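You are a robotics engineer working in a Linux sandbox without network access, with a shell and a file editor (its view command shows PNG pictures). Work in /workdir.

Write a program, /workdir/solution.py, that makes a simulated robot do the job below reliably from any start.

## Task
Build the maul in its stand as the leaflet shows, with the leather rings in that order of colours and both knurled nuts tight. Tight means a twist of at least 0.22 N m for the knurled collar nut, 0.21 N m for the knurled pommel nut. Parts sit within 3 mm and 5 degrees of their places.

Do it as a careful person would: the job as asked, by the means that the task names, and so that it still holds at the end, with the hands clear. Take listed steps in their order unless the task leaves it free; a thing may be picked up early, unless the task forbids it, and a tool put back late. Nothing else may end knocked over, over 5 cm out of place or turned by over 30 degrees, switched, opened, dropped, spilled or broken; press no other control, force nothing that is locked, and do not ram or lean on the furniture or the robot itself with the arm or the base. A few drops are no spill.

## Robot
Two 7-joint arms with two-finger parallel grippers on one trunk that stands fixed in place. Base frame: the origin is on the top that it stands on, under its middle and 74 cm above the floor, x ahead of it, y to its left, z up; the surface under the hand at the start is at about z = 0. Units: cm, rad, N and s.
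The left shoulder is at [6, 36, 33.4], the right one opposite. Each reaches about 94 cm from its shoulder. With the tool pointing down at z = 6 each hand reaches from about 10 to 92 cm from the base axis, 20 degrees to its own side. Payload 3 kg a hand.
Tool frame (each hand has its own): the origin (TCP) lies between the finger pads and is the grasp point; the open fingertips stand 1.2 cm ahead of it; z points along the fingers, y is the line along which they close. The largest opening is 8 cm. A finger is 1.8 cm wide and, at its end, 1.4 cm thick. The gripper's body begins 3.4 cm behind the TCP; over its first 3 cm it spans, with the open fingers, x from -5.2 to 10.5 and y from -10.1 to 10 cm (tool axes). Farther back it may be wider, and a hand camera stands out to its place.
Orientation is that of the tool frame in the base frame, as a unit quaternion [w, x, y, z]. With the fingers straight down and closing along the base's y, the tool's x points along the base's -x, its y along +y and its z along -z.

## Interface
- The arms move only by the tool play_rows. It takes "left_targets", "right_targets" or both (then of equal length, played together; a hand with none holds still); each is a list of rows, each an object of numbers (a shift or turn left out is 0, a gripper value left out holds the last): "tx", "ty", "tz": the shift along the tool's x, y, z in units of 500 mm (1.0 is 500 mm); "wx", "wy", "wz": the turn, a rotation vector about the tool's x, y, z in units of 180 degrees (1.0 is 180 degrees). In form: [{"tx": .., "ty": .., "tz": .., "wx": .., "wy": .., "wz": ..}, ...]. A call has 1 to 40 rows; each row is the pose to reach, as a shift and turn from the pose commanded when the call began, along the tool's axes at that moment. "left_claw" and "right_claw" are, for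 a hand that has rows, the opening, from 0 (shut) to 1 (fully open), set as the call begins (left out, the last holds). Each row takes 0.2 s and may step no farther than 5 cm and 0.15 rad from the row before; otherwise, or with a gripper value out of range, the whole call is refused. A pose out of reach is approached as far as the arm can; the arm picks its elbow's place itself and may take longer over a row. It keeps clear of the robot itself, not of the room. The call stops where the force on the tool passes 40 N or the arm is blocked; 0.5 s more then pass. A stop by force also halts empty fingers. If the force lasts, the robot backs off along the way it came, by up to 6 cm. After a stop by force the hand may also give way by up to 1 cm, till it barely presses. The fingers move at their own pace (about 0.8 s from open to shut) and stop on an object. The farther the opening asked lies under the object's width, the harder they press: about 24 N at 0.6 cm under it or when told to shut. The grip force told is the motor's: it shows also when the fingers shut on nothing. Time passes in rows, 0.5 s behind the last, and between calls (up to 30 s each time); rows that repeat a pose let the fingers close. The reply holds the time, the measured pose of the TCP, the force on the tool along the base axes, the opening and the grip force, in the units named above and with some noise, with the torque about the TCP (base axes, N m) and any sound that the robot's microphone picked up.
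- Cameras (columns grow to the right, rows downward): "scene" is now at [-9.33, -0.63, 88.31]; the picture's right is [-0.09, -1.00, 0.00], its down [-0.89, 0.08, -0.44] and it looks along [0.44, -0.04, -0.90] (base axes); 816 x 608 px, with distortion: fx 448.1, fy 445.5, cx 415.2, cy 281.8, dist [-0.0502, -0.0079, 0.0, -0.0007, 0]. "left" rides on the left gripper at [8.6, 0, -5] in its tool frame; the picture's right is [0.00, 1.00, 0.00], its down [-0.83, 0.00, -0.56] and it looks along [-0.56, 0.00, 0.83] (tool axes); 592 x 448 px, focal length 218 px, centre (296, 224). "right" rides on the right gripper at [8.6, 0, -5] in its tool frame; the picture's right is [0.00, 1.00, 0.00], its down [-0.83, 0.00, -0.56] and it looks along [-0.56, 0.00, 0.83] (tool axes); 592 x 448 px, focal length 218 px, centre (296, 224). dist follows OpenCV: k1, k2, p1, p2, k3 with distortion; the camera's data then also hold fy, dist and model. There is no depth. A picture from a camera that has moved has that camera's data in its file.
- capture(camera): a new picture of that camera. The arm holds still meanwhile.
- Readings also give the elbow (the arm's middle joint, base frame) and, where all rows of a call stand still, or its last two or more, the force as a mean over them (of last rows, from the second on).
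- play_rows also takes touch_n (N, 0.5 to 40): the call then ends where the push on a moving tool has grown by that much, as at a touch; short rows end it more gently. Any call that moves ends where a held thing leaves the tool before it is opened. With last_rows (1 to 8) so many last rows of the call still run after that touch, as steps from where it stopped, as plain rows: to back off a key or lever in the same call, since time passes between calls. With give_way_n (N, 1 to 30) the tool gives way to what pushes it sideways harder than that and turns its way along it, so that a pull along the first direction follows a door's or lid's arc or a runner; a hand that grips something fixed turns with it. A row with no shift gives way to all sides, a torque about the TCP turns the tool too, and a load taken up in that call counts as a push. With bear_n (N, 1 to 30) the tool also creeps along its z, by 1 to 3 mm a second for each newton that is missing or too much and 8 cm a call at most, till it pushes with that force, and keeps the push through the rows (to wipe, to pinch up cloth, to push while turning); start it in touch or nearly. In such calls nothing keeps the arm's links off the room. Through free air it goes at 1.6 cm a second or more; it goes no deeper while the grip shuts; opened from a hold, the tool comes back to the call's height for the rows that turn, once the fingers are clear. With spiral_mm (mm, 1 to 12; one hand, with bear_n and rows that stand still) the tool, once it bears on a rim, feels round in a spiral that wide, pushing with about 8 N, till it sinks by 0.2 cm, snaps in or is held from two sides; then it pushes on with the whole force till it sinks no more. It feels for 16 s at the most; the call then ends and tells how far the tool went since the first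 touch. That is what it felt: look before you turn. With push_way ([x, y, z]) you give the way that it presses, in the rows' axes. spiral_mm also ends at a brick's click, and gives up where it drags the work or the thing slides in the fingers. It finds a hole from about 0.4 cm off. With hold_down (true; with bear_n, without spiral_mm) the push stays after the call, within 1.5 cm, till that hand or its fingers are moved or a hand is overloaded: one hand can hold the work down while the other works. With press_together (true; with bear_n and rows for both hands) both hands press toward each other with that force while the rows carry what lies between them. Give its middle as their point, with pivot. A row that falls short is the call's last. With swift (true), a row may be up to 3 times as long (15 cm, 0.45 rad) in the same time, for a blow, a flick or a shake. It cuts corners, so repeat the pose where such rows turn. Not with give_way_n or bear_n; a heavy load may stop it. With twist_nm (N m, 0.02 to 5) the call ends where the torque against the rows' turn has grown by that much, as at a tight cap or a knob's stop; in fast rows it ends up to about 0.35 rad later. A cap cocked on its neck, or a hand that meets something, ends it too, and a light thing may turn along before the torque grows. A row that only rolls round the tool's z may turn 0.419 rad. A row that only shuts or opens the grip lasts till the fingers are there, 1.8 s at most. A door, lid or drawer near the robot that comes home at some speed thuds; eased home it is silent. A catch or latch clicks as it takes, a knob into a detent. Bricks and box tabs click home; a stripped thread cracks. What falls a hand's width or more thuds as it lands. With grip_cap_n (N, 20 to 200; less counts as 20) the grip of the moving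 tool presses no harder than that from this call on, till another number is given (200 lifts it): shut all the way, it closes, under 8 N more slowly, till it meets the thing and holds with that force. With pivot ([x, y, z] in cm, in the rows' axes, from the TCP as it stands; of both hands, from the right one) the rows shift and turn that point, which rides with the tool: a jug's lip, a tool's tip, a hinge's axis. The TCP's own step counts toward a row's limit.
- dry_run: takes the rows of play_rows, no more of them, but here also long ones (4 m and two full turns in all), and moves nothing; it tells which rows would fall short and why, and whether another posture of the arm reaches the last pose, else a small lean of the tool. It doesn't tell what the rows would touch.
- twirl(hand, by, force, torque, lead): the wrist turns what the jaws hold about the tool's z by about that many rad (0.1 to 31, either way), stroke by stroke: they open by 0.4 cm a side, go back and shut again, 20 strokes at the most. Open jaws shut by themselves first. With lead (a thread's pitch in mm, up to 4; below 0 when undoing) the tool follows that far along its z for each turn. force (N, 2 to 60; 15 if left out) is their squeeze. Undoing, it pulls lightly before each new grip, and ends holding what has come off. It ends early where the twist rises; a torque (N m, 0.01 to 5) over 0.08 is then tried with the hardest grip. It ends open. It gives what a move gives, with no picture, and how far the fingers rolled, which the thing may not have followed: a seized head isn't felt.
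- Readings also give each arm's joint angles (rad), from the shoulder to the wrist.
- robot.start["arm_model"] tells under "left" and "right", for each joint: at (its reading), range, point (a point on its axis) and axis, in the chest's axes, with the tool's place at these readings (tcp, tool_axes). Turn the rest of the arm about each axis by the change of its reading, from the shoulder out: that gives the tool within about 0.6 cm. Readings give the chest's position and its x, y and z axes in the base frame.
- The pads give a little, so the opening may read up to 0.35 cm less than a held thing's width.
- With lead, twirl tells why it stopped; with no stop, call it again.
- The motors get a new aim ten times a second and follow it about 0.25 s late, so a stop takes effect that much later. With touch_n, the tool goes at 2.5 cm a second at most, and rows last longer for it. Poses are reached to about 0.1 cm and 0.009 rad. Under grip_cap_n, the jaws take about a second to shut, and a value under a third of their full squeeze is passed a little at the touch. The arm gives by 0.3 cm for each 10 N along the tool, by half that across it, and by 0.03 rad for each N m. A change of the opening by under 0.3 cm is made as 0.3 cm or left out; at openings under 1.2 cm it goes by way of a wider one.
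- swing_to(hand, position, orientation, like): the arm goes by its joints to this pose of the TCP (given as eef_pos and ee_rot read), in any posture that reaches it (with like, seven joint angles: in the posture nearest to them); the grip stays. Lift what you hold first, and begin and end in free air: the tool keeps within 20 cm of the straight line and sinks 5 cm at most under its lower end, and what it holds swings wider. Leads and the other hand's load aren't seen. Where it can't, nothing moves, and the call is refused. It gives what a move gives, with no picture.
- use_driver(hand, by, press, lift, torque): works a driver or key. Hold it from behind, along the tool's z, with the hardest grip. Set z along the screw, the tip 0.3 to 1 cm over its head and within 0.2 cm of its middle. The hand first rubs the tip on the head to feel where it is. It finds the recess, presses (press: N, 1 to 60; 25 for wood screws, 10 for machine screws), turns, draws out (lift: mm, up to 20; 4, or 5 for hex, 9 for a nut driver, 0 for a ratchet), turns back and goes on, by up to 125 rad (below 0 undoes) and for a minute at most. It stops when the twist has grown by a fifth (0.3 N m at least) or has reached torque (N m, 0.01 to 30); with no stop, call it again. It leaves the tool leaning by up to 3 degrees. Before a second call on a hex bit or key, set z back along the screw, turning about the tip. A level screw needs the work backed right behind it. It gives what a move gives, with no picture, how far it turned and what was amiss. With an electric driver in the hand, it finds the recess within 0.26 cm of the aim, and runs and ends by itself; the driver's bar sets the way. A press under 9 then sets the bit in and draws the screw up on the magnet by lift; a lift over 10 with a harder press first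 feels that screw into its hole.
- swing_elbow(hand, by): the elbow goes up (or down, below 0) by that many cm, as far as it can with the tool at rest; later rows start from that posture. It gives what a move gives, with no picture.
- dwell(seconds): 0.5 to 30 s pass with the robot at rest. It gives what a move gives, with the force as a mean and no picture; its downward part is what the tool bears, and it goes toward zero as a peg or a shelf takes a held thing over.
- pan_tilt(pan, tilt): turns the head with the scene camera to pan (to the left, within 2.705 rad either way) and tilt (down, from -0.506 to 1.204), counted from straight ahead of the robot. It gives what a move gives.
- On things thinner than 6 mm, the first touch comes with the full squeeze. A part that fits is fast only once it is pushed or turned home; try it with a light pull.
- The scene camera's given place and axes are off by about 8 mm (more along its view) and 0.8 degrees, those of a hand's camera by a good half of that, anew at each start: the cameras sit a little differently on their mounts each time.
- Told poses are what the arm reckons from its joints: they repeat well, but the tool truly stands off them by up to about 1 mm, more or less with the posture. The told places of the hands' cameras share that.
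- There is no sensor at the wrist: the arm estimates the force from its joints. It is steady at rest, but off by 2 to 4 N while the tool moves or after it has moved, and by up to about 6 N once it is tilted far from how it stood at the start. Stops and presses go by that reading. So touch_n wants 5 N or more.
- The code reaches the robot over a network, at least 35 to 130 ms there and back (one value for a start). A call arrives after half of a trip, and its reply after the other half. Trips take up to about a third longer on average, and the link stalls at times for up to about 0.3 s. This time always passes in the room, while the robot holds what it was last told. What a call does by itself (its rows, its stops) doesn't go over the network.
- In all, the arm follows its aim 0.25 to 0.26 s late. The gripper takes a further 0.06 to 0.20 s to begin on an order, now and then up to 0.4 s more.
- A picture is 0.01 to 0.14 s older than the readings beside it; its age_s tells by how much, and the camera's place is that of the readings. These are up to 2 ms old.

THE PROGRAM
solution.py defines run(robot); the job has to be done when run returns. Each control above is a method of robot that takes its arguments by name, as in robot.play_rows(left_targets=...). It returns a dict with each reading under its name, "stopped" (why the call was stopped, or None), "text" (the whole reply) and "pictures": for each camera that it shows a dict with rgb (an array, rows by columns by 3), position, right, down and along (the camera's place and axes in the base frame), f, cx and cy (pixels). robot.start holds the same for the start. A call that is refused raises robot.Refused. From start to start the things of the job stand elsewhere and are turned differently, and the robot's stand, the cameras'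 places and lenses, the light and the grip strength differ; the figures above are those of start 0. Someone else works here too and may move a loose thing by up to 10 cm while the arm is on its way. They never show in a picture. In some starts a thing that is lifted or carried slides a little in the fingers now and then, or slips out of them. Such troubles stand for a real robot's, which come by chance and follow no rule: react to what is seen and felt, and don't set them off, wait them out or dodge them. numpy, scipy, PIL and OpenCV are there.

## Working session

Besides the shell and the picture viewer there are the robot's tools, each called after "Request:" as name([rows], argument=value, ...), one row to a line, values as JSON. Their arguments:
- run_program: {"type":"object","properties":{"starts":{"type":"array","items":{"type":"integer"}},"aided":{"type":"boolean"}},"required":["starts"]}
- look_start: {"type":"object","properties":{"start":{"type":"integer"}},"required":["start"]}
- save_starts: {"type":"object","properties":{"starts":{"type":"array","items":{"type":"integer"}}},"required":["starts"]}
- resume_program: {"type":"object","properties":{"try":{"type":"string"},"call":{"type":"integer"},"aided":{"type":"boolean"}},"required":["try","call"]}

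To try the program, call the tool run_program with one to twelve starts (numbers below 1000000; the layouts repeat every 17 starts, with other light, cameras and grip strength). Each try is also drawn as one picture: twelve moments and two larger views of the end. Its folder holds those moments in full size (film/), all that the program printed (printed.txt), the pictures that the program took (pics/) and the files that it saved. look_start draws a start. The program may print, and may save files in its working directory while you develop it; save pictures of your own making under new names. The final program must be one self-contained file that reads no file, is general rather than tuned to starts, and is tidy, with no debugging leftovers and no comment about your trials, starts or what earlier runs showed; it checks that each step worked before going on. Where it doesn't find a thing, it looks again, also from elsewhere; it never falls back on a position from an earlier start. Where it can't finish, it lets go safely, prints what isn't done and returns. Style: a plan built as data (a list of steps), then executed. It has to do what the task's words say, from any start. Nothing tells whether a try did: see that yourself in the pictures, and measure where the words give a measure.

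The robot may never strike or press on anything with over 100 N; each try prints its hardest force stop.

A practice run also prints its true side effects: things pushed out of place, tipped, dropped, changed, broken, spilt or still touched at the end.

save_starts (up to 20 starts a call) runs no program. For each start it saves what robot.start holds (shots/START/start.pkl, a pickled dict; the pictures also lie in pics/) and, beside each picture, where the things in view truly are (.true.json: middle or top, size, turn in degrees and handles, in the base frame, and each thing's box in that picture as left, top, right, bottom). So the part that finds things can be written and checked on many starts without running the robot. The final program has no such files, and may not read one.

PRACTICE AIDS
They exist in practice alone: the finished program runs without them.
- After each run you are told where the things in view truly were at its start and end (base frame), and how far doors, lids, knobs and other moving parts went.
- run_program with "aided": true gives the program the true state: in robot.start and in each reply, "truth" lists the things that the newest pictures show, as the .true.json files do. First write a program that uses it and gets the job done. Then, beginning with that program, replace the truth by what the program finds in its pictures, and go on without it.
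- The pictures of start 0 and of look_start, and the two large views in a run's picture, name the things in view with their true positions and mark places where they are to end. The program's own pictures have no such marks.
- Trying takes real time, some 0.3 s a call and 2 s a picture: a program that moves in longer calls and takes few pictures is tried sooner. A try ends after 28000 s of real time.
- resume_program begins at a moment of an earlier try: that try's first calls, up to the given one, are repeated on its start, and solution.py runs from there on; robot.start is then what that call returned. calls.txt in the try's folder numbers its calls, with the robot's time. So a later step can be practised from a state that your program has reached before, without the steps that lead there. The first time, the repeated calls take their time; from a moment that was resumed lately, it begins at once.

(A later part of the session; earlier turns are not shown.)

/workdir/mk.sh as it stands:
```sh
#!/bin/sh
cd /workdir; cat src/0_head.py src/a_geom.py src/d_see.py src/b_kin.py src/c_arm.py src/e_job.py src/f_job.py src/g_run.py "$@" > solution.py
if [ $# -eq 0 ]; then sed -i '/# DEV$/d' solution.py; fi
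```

View /workdir/v/a.png

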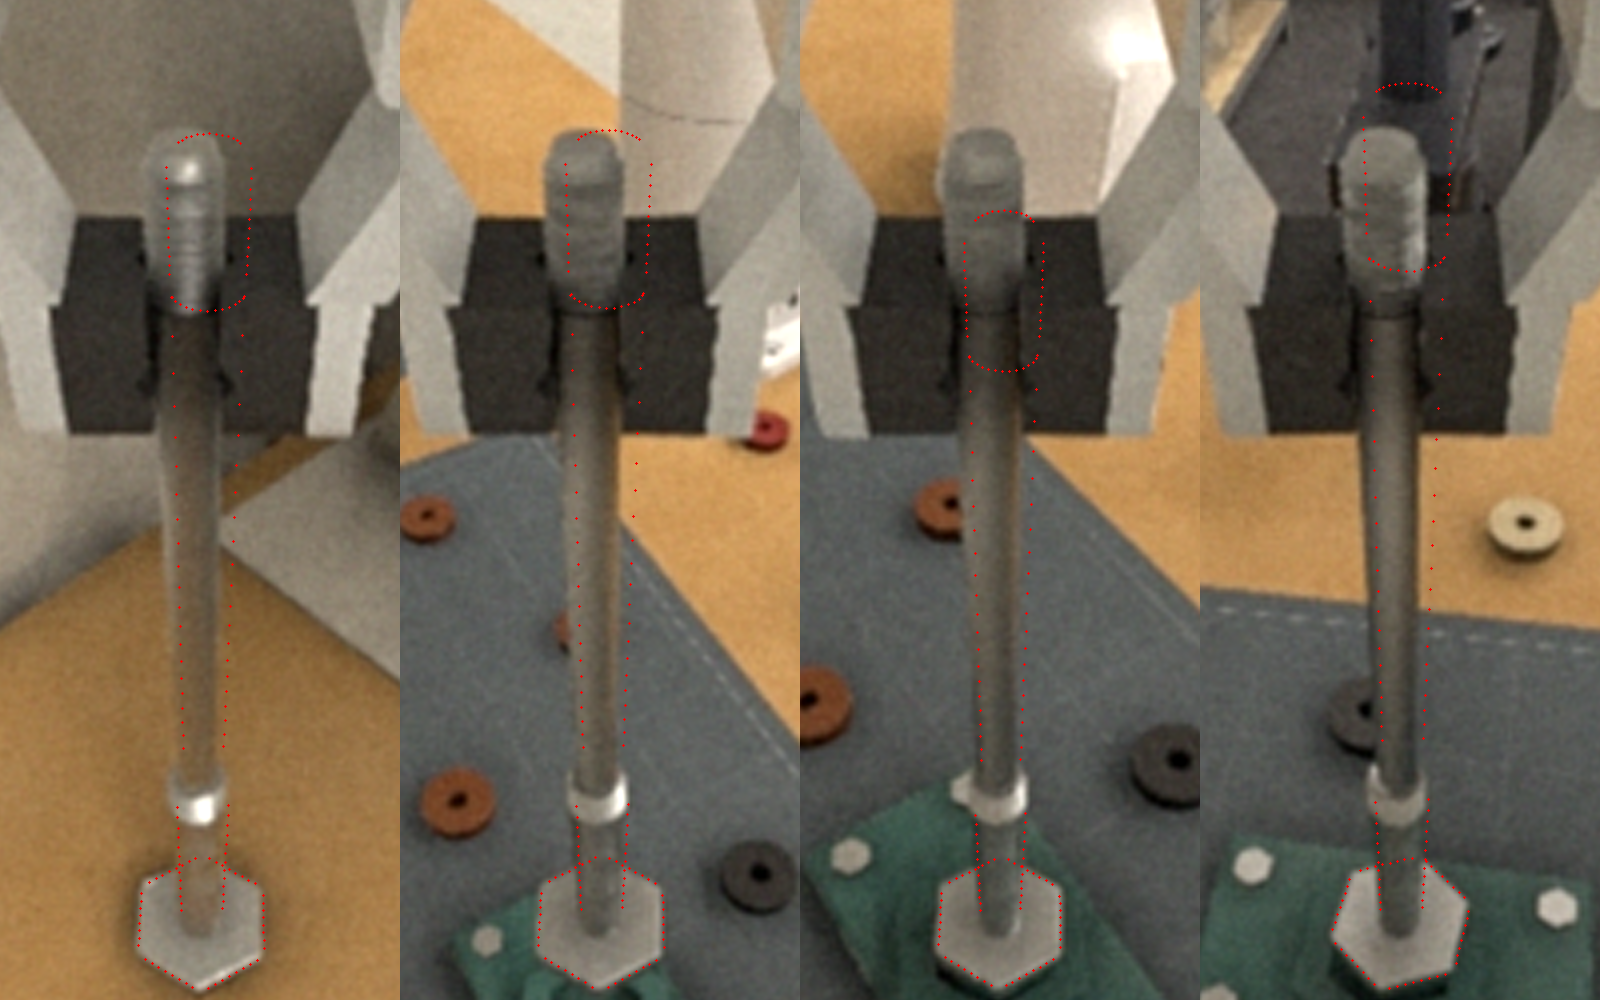

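```bash
cd /workdir && sh mk.sh devrun.py && python3 -c "import solution" && rm -f log.txt
```

```text
(no output)
```

Request:
run_program(starts=[51,53,54,55,56,60,61,62,63,65,66,67], aided=true)

```text
start 51: the program ran to its end; ended at 1129 s after 622 calls; force stops 0; side effects: none; picture: runs/043_start51/film.png
truly, at the start (base frame, cm): maul core middle [30.3, 16.9, 10.2], turned 70.0 degrees; wide brass washer middle [44.1, -8.5, 0.4], turned 63.0 degrees; nylon head middle [38.2, 22.6, 3.0], turned -61.0 degrees; black leather ring middle [14.9, -12.7, 0.5], turned 159.0 degrees; cream leather ring middle [24.5, 0.3, 0.5], turned 126.0 degrees; brown leather ring middle [26.0, 10.8, 0.5], turned 7.0 degrees; brown leather ring middle [19.4, -28.4, 0.5], turned 69.0 degrees; red leather ring middle [23.0, -15.9, 0.5], turned 45.0 degrees; brown leather ring middle [44.2, -22.0, 0.5], turned 121.0 degrees; brown leather ring middle [52.0, -22.7, 0.5], turned 121.0 degrees; cream leather ring middle [31.1, -23.6, 0.5], turned -59.0 degrees; black leather ring middle [42.9, -33.8, 0.5], turned -157.0 degrees; butt plate middle [17.6, 13.6, 0.4], turned 105.0 degrees; knurled collar nut middle [35.1, -7.6, 0.8], turned 37.0 degrees; knurled pommel nut middle [43.4, 10.4, 1.1], turned 75.0 degrees; maul leaflet middle [60.4, 4.5, 13.3], turned -90.0 degrees
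truly, at the end (base frame, cm): nylon head middle [36.0, 4.4, 6.0], turned -61.0 degrees; black leather ring middle [35.9, 4.5, 19.1], turned 159.0 degrees; cream leather ring middle [36.0, 4.5, 12.1], turned 140.0 degrees; brown leather ring middle [35.9, 4.5, 17.1], turned 97.0 degrees; brown leather ring middle [36.0, 4.5, 16.1], turned -11.0 degrees; red leather ring middle [36.0, 4.5, 15.1], turned 18.0 degrees; brown leather ring middle [36.0, 4.5, 14.1], turned 48.0 degrees; brown leather ring middle [36.0, 4.5, 13.1], turned 2.0 degrees; cream leather ring middle [35.9, 4.5, 18.1], turned -75.0 degrees; black leather ring middle [35.9, 4.5, 11.1], turned 131.0 degrees; butt plate middle [35.9, 4.5, 20.0], turned 90.0 degrees; knurled collar nut middle [36.0, 4.5, 9.8], turned 43.0 degrees; knurled pommel nut middle [36.0, 4.5, 21.5], turned -33.0 degrees
#77 the pommel nut is not where it was seen; trying again
#287 the black leather ring is not where it was seen; trying again
#359 the brown leather ring is not where it was seen; trying again
#621 The maul is built.
cpu 24 calls 622

start 53: the program ran to its end; ended at 711 s after 362 calls; force stops 0; side effects: none; picture: runs/043_start53/film.png
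truly, at the start (base frame, cm): maul core middle [26.7, 39.9, 10.2], turned -15.0 degrees; wide brass washer middle [25.5, -0.1, 0.4], turned -118.0 degrees; nylon head middle [30.5, 21.6, 3.0], turned -114.0 degrees; black leather ring middle [40.4, 25.9, 0.5], turned 13.0 degrees; cream leather ring middle [29.1, -17.4, 0.5], turned -88.0 degrees; brown leather ring middle [12.0, -13.7, 0.5], turned 45.0 degrees; brown leather ring middle [17.6, -3.1, 0.5], turned -153.0 degrees; red leather ring middle [40.4, 0.4, 0.5], turned 32.0 degrees; brown leather ring middle [43.1, -15.3, 0.5], turned 157.0 degrees; brown leather ring middle [39.5, 13.1, 0.5], turned -128.0 degrees; cream leather ring middle [22.4, 7.1, 0.5], turned 166.0 degrees; black leather ring middle [29.1, -29.6, 0.5], turned 63.0 degrees; butt plate middle [34.1, 42.2, 0.4], turned -151.0 degrees; knurled collar nut middle [16.3, 23.3, 0.8], turned 23.0 degrees; knurled pommel nut middle [20.7, 16.3, 1.1], turned 161.0 degrees; maul leaflet middle [54.5, 11.6, 13.3], turned -89.0 degrees
truly, at the end (base frame, cm): maul core middle [35.8, -11.3, 1.1], turned 128.0 degrees; wide brass washer middle [25.5, -0.1, 0.4], turned -118.0 degrees; nylon head middle [30.5, 21.6, 3.0], turned -114.0 degrees; black leather ring middle [40.4, 25.9, 0.5], turned 13.0 degrees; cream leather ring middle [29.1, -17.4, 0.5], turned -88.0 degrees; brown leather ring middle [12.0, -13.7, 0.5], turned 45.0 degrees; brown leather ring middle [17.6, -3.1, 0.5], turned -153.0 degrees; red leather ring middle [40.4, 0.4, 0.5], turned 32.0 degrees; brown leather ring middle [43.1, -15.3, 0.5], turned 157.0 degrees; brown leather ring middle [39.5, 13.1, 0.5], turned -128.0 degrees; cream leather ring middle [22.4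, 7.1, 0.5], turned 166.0 degrees; black leather ring middle [29.1, -29.6, 0.5], turned 63.0 degrees; butt plate middle [34.1, 42.2, 0.4], turned -151.0 degrees; knurled collar nut middle [16.3, 23.3, 0.8], turned 23.0 degrees; knurled pommel nut middle [20.7, 16.3, 1.1], turned 161.0 degrees
#95 the core is not where it was seen; trying again
#134 no core is to be seen; trying again
#169 the core is not where it was seen; trying again
#208 no core is to be seen; trying again
#246 no core is to be seen; trying again
#277 no core is to be seen; trying again
#317 no core is to be seen; trying again
#357 no core is to be seen; trying again
#361 Not done: insert (core), thread (brass washer), thread (nylon head), thread (collar nut), tighten from the side (collar nut), thread (black leather ring), thread (cream leather ring), thread (brown leather ring), thread (brown leather ring), thread (red leather ring), thread (brown leather ring), thread (brown leather ring), thread (cream leather ring), thread (black leather ring), thread (butt plate), thread (pommel nut), tighten from above (pommel nut)
cpu 75 calls 362

start 54: the program ran to its end; ended at 1128 s after 633 calls; force stops 0; side effects: none; picture: runs/043_start54/film.png
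truly, at the start (base frame, cm): maul core middle [48.0, 28.2, 10.2], turned -66.0 degrees; wide brass washer middle [43.1, 8.9, 0.4], turned -110.0 degrees; nylon head middle [16.0, 22.0, 3.0], turned -4.0 degrees; black leather ring middle [43.3, -4.4, 0.5], turned 80.0 degrees; cream leather ring middle [27.8, -10.2, 0.5], turned -105.0 degrees; brown leather ring middle [43.2, -21.6, 0.5], turned 3.0 degrees; brown leather ring middle [31.1, -33.7, 0.5], turned 71.0 degrees; red leather ring middle [12.2, -8.8, 0.5], turned 14.0 degrees; brown leather ring middle [24.9, -3.8, 0.5], turned 69.0 degrees; brown leather ring middle [15.6, 4.4, 0.5], turned -171.0 degrees; cream leather ring middle [28.1, 5.1, 0.5], turned 71.0 degrees; black leather ring middle [42.3, 2.7, 0.5], turned 180.0 degrees; butt plate middle [19.2, 10.7, 0.4], turned -65.0 degrees; knurled collar nut middle [32.9, 16.0, 0.8], turned 140.0 degrees; knurled pommel nut middle [37.3, 22.5, 1.1], turned 149.0 degrees; maul leaflet middle [59.4, -2.8, 13.3], turned -93.0 degrees
truly, at the end (base frame, cm): maul core middle [36.0, 4.5, 11.4], turned -92.0 degrees; nylon head middle [36.0, 4.5, 6.0], turned -36.0 degrees; black leather ring middle [36.0, 4.5, 11.1], turned -173.0 degrees; cream leather ring middle [36.0, 4.5, 12.1], turned -118.0 degrees; brown leather ring middle [36.0, 4.5, 14.1], turned -87.0 degrees; brown leather ring middle [31.1, -33.7, 0.5], turned 71.0 degrees; red leather ring middle [12.2, -8.8, 0.5], turned 14.0 degrees; brown leather ring middle [24.9, -3.8, 0.5], turned 69.0 degrees; brown leather ring middle [36.0, 4.5, 13.1], turned 148.0 degrees; cream leather ring middle [28.1, 5.1, 0.5], turned 71.0 degrees; black leather ring middle [42.3, 2.7, 0.5], turned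 180.0 degrees; butt plate middle [19.2, 10.7, 0.4], turned -65.0 degrees; knurled collar nut middle [36.0, 4.5, 9.8], turned 153.0 degrees; knurled pommel nut middle [37.3, 22.5, 1.1], turned 149.0 degrees
#73 the black leather ring is not where it was seen; trying again
#391 the red leather ring is not where it was seen; trying again
#426 no red leather ring is to be seen; trying again
#460 no red leather ring is to be seen; trying again
#494 no red leather ring is to be seen; trying again
#528 no red leather ring is to be seen; trying again
#562 no red leather ring is to be seen; trying again
#594 no red leather ring is to be seen; trying again
#628 no red leather ring is to be seen; trying again
#632 Not done: thread (red leather ring), thread (brown leather ring), thread (brown leather ring), thread (cream leather ring), thread (black leather ring), thread (butt plate), thread (pommel nut), tighten from above (pommel nut)
cpu 38 calls 633

start 55: the program ran to its end; ended at 1156 s after 634 calls; force stops 0; side effects: none; picture: runs/043_start55/film.png
truly, at the start (base frame, cm): maul core middle [37.3, 19.5, 10.2], turned -43.0 degrees; wide brass washer middle [27.7, -14.3, 0.4], turned -155.0 degrees; nylon head middle [24.0, 28.9, 3.0], turned -92.0 degrees; black leather ring middle [42.9, 0.9, 0.5], turned 95.0 degrees; cream leather ring middle [17.6, -16.7, 0.5], turned -14.0 degrees; brown leather ring middle [36.1, -10.3, 0.5], turned -82.0 degrees; brown leather ring middle [37.0, -3.5, 0.5], turned 8.0 degrees; red leather ring middle [24.6, 0.2, 0.5], turned -109.0 degrees; brown leather ring middle [34.6, -20.5, 0.5], turned 169.0 degrees; brown leather ring middle [36.3, -33.2, 0.5], turned -179.0 degrees; cream leather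 ring middle [45.0, -9.0, 0.5], turned 25.0 degrees; black leather ring middle [40.3, -27.8, 0.5], turned 176.0 degrees; butt plate middle [45.5, 29.2, 0.4], turned 20.0 degrees; knurled collar nut middle [23.3, 13.5, 0.8], turned -74.0 degrees; knurled pommel nut middle [39.4, 30.4, 1.1], turned -118.0 degrees; maul leaflet middle [59.0, -5.0, 13.3], turned -89.0 degrees
truly, at the end (base frame, cm): maul core middle [36.0, 4.5, 11.4], turned -30.0 degrees; nylon head middle [36.0, 4.5, 6.0], turned -108.0 degrees; black leather ring middle [36.0, 4.5, 11.1], turned 167.0 degrees; cream leather ring middle [36.0, 4.5, 18.1], turned 17.0 degrees; brown leather ring middle [36.0, 4.5, 17.1], turned -50.0 degrees; brown leather ring middle [36.0, 4.5, 16.1], turned -3.0 degrees; red leather ring middle [36.0, 4.5, 15.1], turned 154.0 degrees; brown leather ring middle [36.0, 4.5, 14.1], turned 110.0 degrees; brown leather ring middle [36.0, 4.5, 13.1], turned -134.0 degrees; cream leather ring middle [36.0, 4.5, 12.1], turned 101.0 degrees; black leather ring middle [36.0, 4.5, 19.1], turned -134.0 degrees; butt plate middle [36.0, 4.5, 19.9], turned 142.0 degrees; knurled collar nut middle [36.0, 4.5, 9.8], turned -122.0 degrees; knurled pommel nut middle [36.0, 4.5, 21.4], turned -152.0 degrees
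#337 the black leather ring has slipped out of the fingers; trying again
#513 the cream leather ring is not where it was seen; trying again
#633 The maul is built.
cpu 26 calls 634

start 56: the program ran to its end; ended at 891 s after 544 calls; force stops 0; side effects: none; picture: runs/043_start56/film.png
truly, at the start (base frame, cm): maul core middle [32.1, 26.7, 10.2], turned -22.0 degrees; wide brass washer middle [41.1, 31.3, 0.4], turned 178.0 degrees; nylon head middle [36.9, 16.3, 3.0], turned -54.0 degrees; black leather ring middle [25.7, -32.3, 0.5], turned -27.0 degrees; cream leather ring middle [23.1, 0.3, 0.5], turned -66.0 degrees; brown leather ring middle [28.5, -23.4, 0.5], turned -74.0 degrees; brown leather ring middle [39.7, -19.5, 0.5], turned 178.0 degrees; red leather ring middle [47.4, -31.0, 0.5], turned 44.0 degrees; brown leather ring middle [15.2, -8.0, 0.5], turned 152.0 degrees; brown leather ring middle [29.2, 17.6, 0.5], turned -50.0 degrees; cream leather ring middle [38.7, -12.4, 0.5], turned -123.0 degrees; black leather ring middle [45.4, -1.0, 0.5], turned -141.0 degrees; butt plate middle [26.6, -10.2, 0.4], turned -128.0 degrees; knurled collar nut middle [38.9, 23.9, 0.8], turned 103.0 degrees; knurled pommel nut middle [43.0, 6.3, 1.1], turned -91.0 degrees; maul leaflet middle [61.2, 1.0, 13.3], turned -88.0 degrees
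truly, at the end (base frame, cm): maul core middle [36.0, 4.5, 11.4], turned -32.0 degrees; wide brass washer middle [36.0, 4.5, 2.6], turned -143.0 degrees; nylon head middle [36.1, 4.5, 6.0], turned -27.0 degrees; black leather ring middle [22.9, 0.6, 0.5], turned -87.0 degrees; cream leather ring middle [36.0, 4.5, 18.1], turned 39.0 degrees; brown leather ring middle [36.0, 4.5, 16.1], turned -44.0 degrees; brown leather ring middle [36.0, 4.5, 14.1], turned -166.0 degrees; red leather ring middle [36.0, 4.5, 15.1], turned 43.0 degrees; brown leather ring middle [36.0, 4.5, 13.1], turned 136.0 degrees; brown leather ring middle [36.0, 4.5, 17.1], turned -50.0 degrees; cream leather ring middle [36.0, 4.5, 12.1], turned -132.0 degrees; black leather ring middle [36.0, 4.5, 11.1], turned -67.0 degrees; butt plate middle [26.6, -10.2, 0.4], turned -128.0 degrees; knurled collar nut middle [36.0, 4.5, 9.8], turned 132.0 degrees; knurled pommel nut middle [35.0, -7.4, 1.1], turned -151.0 degrees
#303 The collar nut is wrung with the hardest grip, but a twist of 0.22 N m was not felt.
#526 the black leather ring is not where it was seen; trying again
#540 no hand can get at the black leather ring; trying again
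#540 no hand can get at the black leather ring; trying again
#540 no hand can get at the black leather ring; trying again
#540 no hand can get at the black leather ring; trying again
#540 no hand can get at the black leather ring; trying again
#540 no hand can get at the black leather ring; trying again
#540 no hand can get at the black leather ring; trying again
#543 Not done: thread (black leather ring), thread (butt plate), thread (pommel nut), tighten from above (pommel nut)
cpu 27 calls 544

start 60: the program ran to its end; ended at 1120 s after 625 calls; force stops 0; side effects: none; picture: runs/043_start60/film.png
truly, at the start (base frame, cm): maul core middle [34.9, 22.8, 10.2], turned 114.0 degrees; wide brass washer middle [17.6, 24.8, 0.4], turned -93.0 degrees; nylon head middle [22.4, 38.4, 3.0], turned -94.0 degrees; black leather ring middle [30.2, 15.8, 0.5], turned 97.0 degrees; cream leather ring middle [13.5, -13.6, 0.5], turned 42.0 degrees; brown leather ring middle [20.3, -15.7, 0.5], turned -29.0 degrees; brown leather ring middle [26.3, -23.4, 0.5], turned 67.0 degrees; red leather ring middle [14.2, 8.8, 0.5], turned 50.0 degrees; brown leather ring middle [-1.1, -16.6, 0.5], turned 7.0 degrees; brown leather ring middle [36.0, -12.6, 0.5], turned 82.0 degrees; cream leather ring middle [17.2, 0.8, 0.5], turned 111.0 degrees; black leather ring middle [28.6, -6.8, 0.5], turned -80.0 degrees; butt plate middle [39.5, 32.4, 0.4], turned 141.0 degrees; knurled collar nut middle [26.3, 25.2, 0.8], turned -86.0 degrees; knurled pommel nut middle [24.3, 20.0, 1.1], turned 78.0 degrees; maul leaflet middle [50.4, 4.5, 13.3], turned -90.0 degrees
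truly, at the end (base frame, cm): maul core middle [26.0, 4.5, 11.4], turned 151.0 degrees; nylon head middle [26.0, 4.6, 6.0], turned -21.0 degrees; black leather ring middle [26.0, 4.5, 19.1], turned 158.0 degrees; cream leather ring middle [26.0, 4.5, 12.1], turned 74.0 degrees; brown leather ring middle [26.0, 4.5, 16.1], turned -73.0 degrees; brown leather ring middle [26.0, 4.5, 14.1], turned 68.0 degrees; red leather ring middle [26.0, 4.5, 15.1], turned 139.0 degrees; brown leather ring middle [26.0, 4.5, 13.1], turned -111.0 degrees; brown leather ring middle [26.0, 4.5, 17.1], turned 18.0 degrees; cream leather ring middle [26.0, 4.5, 18.1], turned 97.0 degrees; black leather ring middle [26.0, 4.5, 11.1], turned -53.0 degrees; butt plate middle [26.0, 4.5, 19.9], turned 156.0 degrees; knurled collar nut middle [26.0, 4.5, 9.8], turned -83.0 degrees; knurled pommel nut middle [26.0, 4.5, 21.4], turned 43.0 degrees
#343 no hand can get at the brown leather ring; trying again
#343 no hand can get at the brown leather ring; trying again
#343 no hand can get at the brown leather ring; trying again
#343 no hand can get at the brown leather ring; trying again
#359 there is no place to put the brown leather ring down; trying again
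#452 the brown leather ring is not where it was seen; trying again
#621 The maul is built.
cpu 43 calls 622

start 61: the program ran to its end; ended at 307 s after 211 calls; force stops 0; side effects: none; picture: runs/043_start61/film.png
truly, at the start (base frame, cm): maul core middle [43.9, 28.8, 10.2], turned 56.0 degrees; wide brass washer middle [34.9, -13.8, 0.4], turned -29.0 degrees; nylon head middle [13.8, 25.7, 3.0], turned -164.0 degrees; black leather ring middle [11.7, -7.1, 0.5], turned 30.0 degrees; cream leather ring middle [34.2, 12.7, 0.5], turned -151.0 degrees; brown leather ring middle [22.9, -1.0, 0.5], turned -46.0 degrees; brown leather ring middle [45.2, 2.1, 0.5], turned -146.0 degrees; red leather ring middle [46.8, -32.2, 0.5], turned 86.0 degrees; brown leather ring middle [38.8, -20.7, 0.5], turned -13.0 degrees; brown leather ring middle [25.5, -30.2, 0.5], turned -27.0 degrees; cream leather ring middle [32.8, -34.9, 0.5], turned -156.0 degrees; black leather ring middle [38.2, -6.3, 0.5], turned 139.0 degrees; butt plate middle [19.2, 15.3, 0.4], turned -31.0 degrees; knurled collar nut middle [33.9, 18.9, 0.8], turned -15.0 degrees; knurled pommel nut middle [27.1, 8.4, 1.1], turned -103.0 degrees; maul leaflet middle [60.6, -1.0, 13.3], turned -93.0 degrees
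truly, at the end (base frame, cm): maul core middle [36.0, 4.5, 11.4], turned 30.0 degrees; wide brass washer middle [35.9, 4.5, 2.6], turned 6.0 degrees; nylon head middle [13.8, 25.7, 3.0], turned -164.0 degrees; black leather ring middle [11.7, -7.1, 0.5], turned 30.0 degrees; cream leather ring middle [34.2, 12.7, 0.5], turned -151.0 degrees; brown leather ring middle [22.9, -1.0, 0.5], turned -46.0 degrees; brown leather ring middle [45.2, 2.1, 0.5], turned -146.0 degrees; red leather ring middle [46.8, -32.2, 0.5], turned 86.0 degrees; brown leather ring middle [38.8, -20.7, 0.5], turned -13.0 degrees; brown leather ring middle [25.5, -30.2, 0.5], turned -27.0 degrees; cream leather ring middle [32.8, -34.9, 0.5], turned -156.0 degrees; black leather ring middle [38.2, -6.3, 0.5], turned 139.0 degrees; butt plate middle [19.2, 15.3, 0.4], turned -31.0 degrees; knurled collar nut middle [33.9, 18.9, 0.8], turned -15.0 degrees; knurled pommel nut middle [27.1, 8.4, 1.1], turned -103.0 degrees
#126 no hand can get at the nylon head; trying again
#138 no hand can get at the nylon head; trying again
#147 no hand can get at the nylon head; trying again
#161 no hand can get at the nylon head; trying again
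#173 no hand can get at the nylon head; trying again
#183 no hand can get at the nylon head; trying again
#193 no hand can get at the nylon head; trying again
#206 no hand can get at the nylon head; trying again
#210 Not done: thread (nylon head), thread (collar nut), tighten from the side (collar nut), thread (black leather ring), thread (cream leather ring), thread (brown leather ring), thread (brown leather ring), thread (red leather ring), thread (brown leather ring), thread (brown leather ring), thread (cream leather ring), thread (black leather ring), thread (butt plate), thread (pommel nut), tighten from above (pommel nut)
cpu 14 calls 211

start 62: the program ran to its end; ended at 1401 s after 840 calls; force stops 0; side effects: none; picture: runs/043_start62/film.png
truly, at the start (base frame, cm): maul core middle [30.7, 21.3, 10.2], turned -36.0 degrees; wide brass washer middle [44.7, 37.9, 0.4], turned 90.0 degrees; nylon head middle [45.1, 24.7, 3.0], turned 16.0 degrees; black leather ring middle [27.4, -8.9, 0.5], turned -93.0 degrees; cream leather ring middle [17.7, 27.6, 0.5], turned -14.0 degrees; brown leather ring middle [36.8, -15.9, 0.5], turned 160.0 degrees; brown leather ring middle [13.2, -5.0, 0.5], turned -31.0 degrees; red leather ring middle [24.6, 9.8, 0.5], turned 42.0 degrees; brown leather ring middle [36.7, 18.9, 0.5], turned -90.0 degrees; brown leather ring middle [15.6, -19.8, 0.5], turned 10.0 degrees; cream leather ring middle [33.1, -3.1, 0.5], turned -14.0 degrees; black leather ring middle [43.7, -7.9, 0.5], turned -6.0 degrees; butt plate middle [38.0, 36.9, 0.4], turned -33.0 degrees; knurled collar nut middle [44.3, 13.6, 0.8], turned 31.0 degrees; knurled pommel nut middle [21.2, -4.0, 1.1], turned -138.0 degrees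; maul leaflet middle [60.5, 16.2, 13.3], turned -90.0 degrees
truly, at the end (base frame, cm): maul core middle [36.0, 9.5, 11.4], turned 88.0 degrees; nylon head middle [36.1, 9.5, 6.0], turned 103.0 degrees; black leather ring middle [27.4, -8.9, 0.5], turned -93.0 degrees; cream leather ring middle [36.0, 9.5, 12.1], turned 62.0 degrees; brown leather ring middle [36.0, 9.5, 17.1], turned 174.0 degrees; brown leather ring middle [36.0, 9.5, 14.1], turned 29.0 degrees; red leather ring middle [36.0, 9.5, 15.1], turned 116.0 degrees; brown leather ring middle [36.0, 9.5, 13.1], turned 73.0 degrees; brown leather ring middle [36.0, 9.5, 16.1], turned 30.0 degrees; cream leather ring middle [36.0, 9.5, 18.1], turned 16.0 degrees; black leather ring middle [36.0, 9.5, 11.1], turned 22.0 degrees; butt plate middle [38.0, 36.9, 0.4], turned -33.0 degrees; knurled collar nut middle [36.0, 9.5, 9.8], turned -31.0 degrees; knurled pommel nut middle [21.2, -4.0, 1.1], turned -138.0 degrees
#592 the black leather ring is not where it was seen; trying again
#626 no black leather ring is to be seen; trying again
#661 no black leather ring is to be seen; trying again
#696 no black leather ring is to be seen; trying again
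#730 no black leather ring is to be seen; trying again
#765 no black leather ring is to be seen; trying again
#799 no black leather ring is to be seen; trying again
#835 no black leather ring is to be seen; trying again
#839 Not done: thread (black leather ring), thread (butt plate), thread (pommel nut), tighten from above (pommel nut)
cpu 54 calls 840

start 63: the program ran to its end; ended at 1232 s after 768 calls; force stops 0; side effects: none; picture: runs/043_start63/film.png
truly, at the start (base frame, cm): maul core middle [34.5, 27.0, 10.2], turned -167.0 degrees; wide brass washer middle [27.3, 11.7, 0.4], turned -77.0 degrees; nylon head middle [39.2, 45.7, 3.0], turned -146.0 degrees; black leather ring middle [22.3, 24.4, 0.5], turned -170.0 degrees; cream leather ring middle [17.6, 7.7, 0.5], turned -69.0 degrees; brown leather ring middle [44.8, 13.7, 0.5], turned -34.0 degrees; brown leather ring middle [42.1, -22.7, 0.5], turned 68.0 degrees; red leather ring middle [35.6, -18.3, 0.5], turned 147.0 degrees; brown leather ring middle [44.0, 25.5, 0.5], turned -79.0 degrees; brown leather ring middle [34.8, 3.3, 0.5], turned -111.0 degrees; cream leather ring middle [22.9, -10.9, 0.5], turned 32.0 degrees; black leather ring middle [38.6, -6.4, 0.5], turned 171.0 degrees; butt plate middle [28.5, 4.0, 0.4], turned 137.0 degrees; knurled collar nut middle [28.3, 19.1, 0.8], turned 168.0 degrees; knurled pommel nut middle [22.5, 42.2, 1.1], turned 120.0 degrees; maul leaflet middle [58.8, 18.1, 13.3], turned -90.0 degrees
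truly, at the end (base frame, cm): maul core middle [36.0, 14.5, 11.4], turned -152.0 degrees; nylon head middle [36.1, 14.5, 6.0], turned -88.0 degrees; black leather ring middle [36.0, 14.5, 11.1], turned 178.0 degrees; cream leather ring middle [36.0, 14.5, 18.1], turned -84.0 degrees; brown leather ring middle [36.0, 14.5, 17.1], turned -154.0 degrees; brown leather ring middle [36.0, 14.5, 13.1], turned 43.0 degrees; red leather ring middle [36.0, 14.5, 15.1], turned 167.0 degrees; brown leather ring middle [36.0, 14.5, 14.1], turned 178.0 degrees; brown leather ring middle [36.0, 14.5, 16.1], turned -139.0 degrees; cream leather ring middle [36.0, 14.5, 12.1], turned -76.0 degrees; black leather ring middle [38.6, -6.4, 0.5], turned 171.0 degrees; butt plate middle [28.5, 4.0, 0.4], turned 137.0 degrees; knurled collar nut middle [36.0, 14.5, 9.8], turned -117.0 degrees; knurled pommel nut middle [22.5, 42.2, 1.1], turned 120.0 degrees
#160 the nylon head has slipped out of the fingers; trying again
#345 the black leather ring is not where it was seen; trying again
#545 the black leather ring is not where it was seen; trying again
#579 no black leather ring is to be seen; trying again
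#614 no black leather ring is to be seen; trying again
#647 no black leather ring is to be seen; trying again
#682 no black leather ring is to be seen; trying again
#717 no black leather ring is to be seen; trying again
#751 no black leather ring is to be seen; trying again
#764 no hand can get at the black leather ring; trying again
#767 Not done: thread (black leather ring), thread (butt plate), thread (pommel nut), tighten from above (pommel nut)
cpu 40 calls 768

start 65: the program ran to its end; ended at 856 s after 459 calls; force stops 0; side effects: none; picture: runs/043_start65/film.png
truly, at the start (base frame, cm): maul core middle [23.8, 37.4, 10.2], turned 91.0 degrees; wide brass washer middle [40.2, -9.0, 0.4], turned -29.0 degrees; nylon head middle [25.2, 24.6, 3.0], turned -99.0 degrees; black leather ring middle [50.6, -19.0, 0.5], turned 123.0 degrees; cream leather ring middle [13.0, 15.6, 0.5], turned 136.0 degrees; brown leather ring middle [27.2, -12.5, 0.5], turned 123.0 degrees; brown leather ring middle [20.3, -4.1, 0.5], turned 14.0 degrees; red leather ring middle [9.3, 2.2, 0.5], turned -147.0 degrees; brown leather ring middle [20.6, 12.8, 0.5], turned -115.0 degrees; brown leather ring middle [35.6, -2.2, 0.5], turned -164.0 degrees; cream leather ring middle [35.1, -19.0, 0.5], turned 80.0 degrees; black leather ring middle [16.2, -14.2, 0.5], turned 106.0 degrees; butt plate middle [35.8, 37.5, 0.4], turned -129.0 degrees; knurled collar nut middle [36.9, 29.4, 0.8], turned 134.0 degrees; knurled pommel nut middle [37.7, 3.3, 1.1], turned -87.0 degrees; maul leaflet middle [55.5, 6.9, 13.3], turned -88.0 degrees
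truly, at the end (base frame, cm): maul core middle [31.0, 9.5, 11.4], turned 90.0 degrees; nylon head middle [31.1, 9.4, 6.0], turned -114.0 degrees; black leather ring middle [50.6, -19.0, 0.5], turned 123.0 degrees; cream leather ring middle [13.0, 15.6, 0.5], turned 136.0 degrees; brown leather ring middle [27.2, -12.5, 0.5], turned 123.0 degrees; brown leather ring middle [20.3, -4.1, 0.5], turned 14.0 degrees; red leather ring middle [9.3, 2.2, 0.5], turned -147.0 degrees; brown leather ring middle [20.6, 12.8, 0.5], turned -115.0 degrees; brown leather ring middle [35.6, -2.2, 0.5], turned -164.0 degrees; cream leather ring middle [35.1, -19.0, 0.5], turned 80.0 degrees; black leather ring middle [16.2, -14.2, 0.5], turned 106.0 degrees; butt plate middle [35.8, 37.5, 0.4], turned -129.0 degrees; knurled collar nut middle [36.9, 29.4, 0.8], turned 134.0 degrees; knurled pommel nut middle [37.7, 3.3, 1.1], turned -87.0 degrees
#181 the collar nut is not where it was seen; trying again
#219 no collar nut is to be seen; trying again
#258 no collar nut is to be seen; trying again
#298 no collar nut is to be seen; trying again
#338 no collar nut is to be seen; trying again
#377 no collar nut is to be seen; trying again
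#415 no collar nut is to be seen; trying again
#454 no collar nut is to be seen; trying again
#458 Not done: thread (collar nut), tighten from the side (collar nut), thread (black leather ring), thread (cream leather ring), thread (brown leather ring), thread (brown leather ring), thread (red leather ring), thread (brown leather ring), thread (brown leather ring), thread (cream leather ring), thread (black leather ring), thread (butt plate), thread (pommel nut), tighten from above (pommel nut)
cpu 66 calls 459

start 66: the program ran to its end; ended at 1287 s after 721 calls; force stops 0; side effects: none; picture: runs/043_start66/film.png
truly, at the start (base frame, cm): maul core middle [51.3, 42.7, 10.2], turned 137.0 degrees; wide brass washer middle [33.6, 29.6, 0.4], turned 159.0 degrees; nylon head middle [41.0, 39.5, 3.0], turned -56.0 degrees; black leather ring middle [48.2, -28.4, 0.5], turned -9.0 degrees; cream leather ring middle [28.1, 13.2, 0.5], turned 6.0 degrees; brown leather ring middle [39.3, -1.1, 0.5], turned -1.0 degrees; brown leather ring middle [17.8, 5.7, 0.5], turned -98.0 degrees; red leather ring middle [31.1, -9.4, 0.5], turned -123.0 degrees; brown leather ring middle [45.3, 9.1, 0.5], turned -109.0 degrees; brown leather ring middle [42.0, -8.4, 0.5], turned -74.0 degrees; cream leather ring middle [39.2, -16.2, 0.5], turned 3.0 degrees; black leather ring middle [32.9, -18.4, 0.5], turned 121.0 degrees; butt plate middle [33.4, 19.4, 0.4], turned 163.0 degrees; knurled collar nut middle [21.5, 22.0, 0.8], turned -149.0 degrees; knurled pommel nut middle [23.9, 38.6, 1.1], turned -78.0 degrees; maul leaflet middle [60.7, 10.4, 13.3], turned -89.0 degrees
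truly, at the end (base frame, cm): maul core middle [36.0, 9.5, 11.4], turned -32.0 degrees; nylon head middle [35.9, 9.5, 6.0], turned -102.0 degrees; black leather ring middle [48.2, -28.4, 0.5], turned -9.0 degrees; cream leather ring middle [28.1, 13.2, 0.5], turned 6.0 degrees; brown leather ring middle [36.0, 9.5, 14.1], turned 15.0 degrees; brown leather ring middle [17.8, 5.7, 0.5], turned -98.0 degrees; red leather ring middle [36.0, 9.5, 15.1], turned -159.0 degrees; brown leather ring middle [36.0, 9.5, 13.1], turned -123.0 degrees; brown leather ring middle [36.0, 9.5, 16.1], turned -117.0 degrees; cream leather ring middle [36.0, 9.5, 12.1], turned 4.0 degrees; black leather ring middle [36.0, 9.5, 11.1], turned -178.0 degrees; butt plate middle [33.4, 19.4, 0.4], turned 163.0 degrees; knurled collar nut middle [36.0, 9.5, 9.8], turned 180.0 degrees; knurled pommel nut middle [23.9, 38.6, 1.1], turned -78.0 degrees
#110 the brass washer has slipped out of the fingers; trying again
#365 the brown leather ring is not where it was seen; trying again
#473 the brown leather ring is not where it was seen; trying again
#508 no brown leather ring is to be seen; trying again
#543 no brown leather ring is to be seen; trying again
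#577 no brown leather ring is to be seen; trying again
#611 no brown leather ring is to be seen; trying again
#646 no brown leather ring is to be seen; trying again
#681 no brown leather ring is to be seen; trying again
#717 no brown leather ring is to be seen; trying again
#720 Not done: thread (brown leather ring), thread (cream leather ring), thread (black leather ring), thread (butt plate), thread (pommel nut), tighten from above (pommel nut)
cpu 52 calls 721

start 67: the program ran to its end; ended at 1151 s after 745 calls; force stops 0; side effects: none; picture: runs/043_start67/film.png
truly, at the start (base frame, cm): maul core middle [25.0, 52.8, 10.2], turned -45.0 degrees; wide brass washer middle [35.3, 70.4, 0.4], turned 66.0 degrees; black leather ring middle [39.4, 23.4, 0.5], turned 54.0 degrees; cream leather ring middle [37.9, 6.4, 0.5], turned 169.0 degrees; brown leather ring middle [27.2, 39.6, 0.5], turned -50.0 degrees; brown leather ring middle [41.9, 17.0, 0.5], turned -24.0 degrees; brown leather ring middle [41.7, 50.8, 0.5], turned -127.0 degrees; brown leather ring middle [30.5, 28.3, 0.5], turned -105.0 degrees; cream leather ring middle [57.6, 14.8, 0.5], turned -126.0 degrees; black leather ring middle [13.6, 19.4, 0.5], turned 3.0 degrees; butt plate middle [38.5, 60.5, 0.4], turned 2.0 degrees; knurled collar nut middle [39.4, 32.7, 0.8], turned -146.0 degrees; knurled pommel nut middle [42.8, 70.7, 1.1], turned 150.0 degrees; maul leaflet middle [56.9, 45.5, 13.3], turned -85.0 degrees; letter m type middle [43.0, -9.5, 1.3], turned -90.0 degrees; letter r type middle [43.0, -15.5, 1.3], turned -90.0 degrees
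truly, at the end (base frame, cm): maul core middle [36.0, 44.5, 11.4], turned 149.0 degrees; nylon head middle [35.9, 44.5, 6.0], turned 137.0 degrees; black leather ring middle [36.0, 44.5, 11.1], turned -18.0 degrees; cream leather ring middle [37.9, 6.4, 0.5], turned 169.0 degrees; brown leather ring middle [36.0, 44.5, 13.1], turned -137.0 degrees; brown leather ring middle [41.9, 17.0, 0.5], turned -24.0 degrees; red leather ring middle [36.0, 44.5, 15.1], turned -92.0 degrees; brown leather ring middle [35.9, 44.5, 14.1], turned 130.0 degrees; brown leather ring middle [30.5, 28.3, 0.5], turned -105.0 degrees; cream leather ring middle [36.0, 44.5, 12.1], turned -33.0 degrees; black leather ring middle [13.6, 19.4, 0.5], turned 3.0 degrees; butt plate middle [38.5, 60.5, 0.4], turned 2.0 degrees; knurled collar nut middle [36.0, 44.5, 9.8], turned 124.0 degrees; knurled pommel nut middle [42.8, 70.7, 1.1], turned 150.0 degrees; name stamp leaflet middle [60.4, -29.5, 13.3], turned -90.0 degrees
#154 the brass washer is not where it was seen; trying again
#391 The collar nut is wrung with the hardest grip, but a twist of 0.22 N m was not felt.
#446 the brown leather ring is not where it was seen; trying again
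#544 the brown leather ring is not where it was seen; trying again
#572 no brown leather ring is to be seen; trying again
#600 no brown leather ring is to be seen; trying again
#628 no brown leather ring is to be seen; trying again
#657 no brown leather ring is to be seen; trying again
#685 no brown leather ring is to be seen; trying again
#713 no brown leather ring is to be seen; trying again
#742 no brown leather ring is to be seen; trying again
#744 Not done: thread (brown leather ring), thread (brown leather ring), thread (cream leather ring), thread (black leather ring), thread (butt plate), thread (pommel nut), tighten from above (pommel nut)
cpu 42 calls 745
```

```bash
cd /workdir
for s in 51 53 54 55 56 60 61 62 63 65 66 67; do echo "== $s"; grep -E "calibrate" runs/043_start$s/log.txt | tail -2 | cut -c1-120; done; grep -n -B14 -m1 "not where" runs/043_start53/log.txt | cut -c1-250
```

```text
== 51
#50 calibrate 7 [-0.54 -0.38 -0.07] [1.  4.  6.4] [36.03  4.5   0.  ] 0.98
#65 calibrate 7 [-0.11 -0.3   0.07] [-13.9  -4.7   6.2] [35.95  4.5   0.  ] 0.95
== 53
#53 calibrate 7 [ 0.29 -0.16  0.32] [-6.4  2.1  9.7] [30.95  9.59  0.  ] 0.96
#69 calibrate 7 [ 0.24 -0.34 -0.79] [0.8 2.5 3.2] [30.93  9.5   0.  ] 0.97
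== 54
#51 calibrate 7 [ 0.54 -0.1   0.39] [-8.9 -1.1 -7.3] [36.01  4.52  0.  ] 0.98
#66 calibrate 7 [ 0.16  0.27 -0.19] [-2.2  7.6 -7.3] [36.    4.58  0.  ] 0.98
== 55
#50 calibrate 7 [ 0.12  0.09 -0.22] [  3.6 -14.2  -5.9] [35.98  4.56  0.  ] 0.95
#65 calibrate 7 [-0.02  0.13 -0.47] [ -4.  -10.4 -10.9] [35.96  4.47  0.  ] 0.98
== 56
#51 calibrate 7 [ 0.3  -0.66  0.2 ] [-2.1 -2.7  3.2] [36.05  4.56  0.  ] 0.97
#66 calibrate 7 [-0.25  0.75 -1.16] [ 2.3 -0.6 -1.8] [35.92  4.64  0.  ] 0.96
== 60
#51 calibrate 7 [-0.23  0.14  0.12] [ 3.5 -7.6 -2.4] [25.94  4.53  0.  ] 0.96
#66 calibrate 7 [-0.26  0.15 -0.38] [2.8 0.2 7.6] [25.97  4.45  0.  ] 0.95
== 61
#51 calibrate 7 [ 0.56 -0.18 -0.05] [-1.7 -2.8 -6.3] [35.95  4.59  0.  ] 0.96
#66 calibrate 7 [-0.29 -0.01 -0.74] [0.2 5.5 0.9] [35.98  4.48  0.  ] 0.97
== 62
#52 calibrate 7 [ 0.21  0.2  -0.74] [-3.3  4.  -5.7] [35.96  9.5   0.  ] 0.97
#68 calibrate 7 [-0.21 -0.08 -0.74] [-5.9  4.6 -3.1] [36.02  9.5   0.  ] 0.98
== 63
#50 calibrate 7 [ 0.36 -0.53 -0.17] [-3.2 -0.4 -3.4] [35.9  14.52  0.  ] 0.98
#65 calibrate 7 [ 0.33  0.41 -0.63] [-0.9  1.9  7.2] [35.97 14.47  0.  ] 0.98
== 65
#56 calibrate 7 [-0.21  0.13  0.35] [ 0.3 -1.1 -7. ] [30.93  9.54  0.  ] 0.96
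#72 calibrate 7 [ 0.06 -0.38  0.82] [ 0.1 -5.8 -2.8] [30.97  9.42  0.  ] 0.95
== 66
#52 calibrate 7 [0.21 0.22 0.45] [-1.4  3.4  3.1] [35.97  9.57  0.  ] 0.95
#67 calibrate 7 [-0.    0.21  0.32] [ -1.2   1.4 -11.3] [35.94  9.52  0.  ] 0.97
== 67
#35 calibrate 1 [ 0.06  0.12 -0.73] [ 7.6 13.4  0.4] [35.89 44.42  0.  ] 0.89
#60 calibrate 7 [ 0.06 -0.27  1.32] [-3.3 -0.4 -4.9] [35.91 44.46  0.  ] 0.91
1-#20 calibrate 5 [ 0.34 -0.37 -0.77] [0.2 0.1 1.8] [30.91  9.52  0.  ] 1.0
2-#34 calibrate 5 [ 0.25 -0.    0.3 ] [-2.3  3.5  9.5] [30.93  9.6   0.  ] 1.0
3-#40 calibrate 1 [0.26 0.23 0.03] [ 3.5 11.9 -0.6] [30.91  9.52  0.  ] 1.0
4-#53 calibrate 7 [ 0.29 -0.16  0.32] [-6.4  2.1  9.7] [30.95  9.59  0.  ] 0.96
5-#69 calibrate 7 [ 0.24 -0.34 -0.79] [0.8 2.5 3.2] [30.93  9.5   0.  ] 0.97
6-#69 STATE done 1
7-#69 STATE done 2
8-#73 sharpen core [26.72 39.87  0.  ] 46.1 0.72 TRUE [26.7, 39.9, 10.2] yaw -15.0 tilt 0 z [0.0, 20.4]
9-#76 sharpen core [26.73 39.88  0.  ] 46.2 0.86 TRUE [26.7, 39.9, 10.2] yaw -15.0 tilt 0 z [0.0, 20.4]
10-#81 find_held core foot [26.72 39.85 -0.01] intool [-13.2   -0.01  13.41] lean [40.2  0. ] yaw 45.9 TRUE [26.7, 39.9, 10.2] yaw -14.0 tilt 0 z [0.0, 20.5]
11-#83 find_held core foot [32.07 41.32  5.97] intool [-13.    -0.01  13.22] lean [40.2  0. ] yaw 45.6 TRUE [32.1, 41.3, 15.9] yaw -14.0 tilt 0 z [5.7, 26.2]
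12-#95 ODD [('maul core', [35.8, -11.3, 1.1], 94)]
13:the core is not where it was seen; trying again
```

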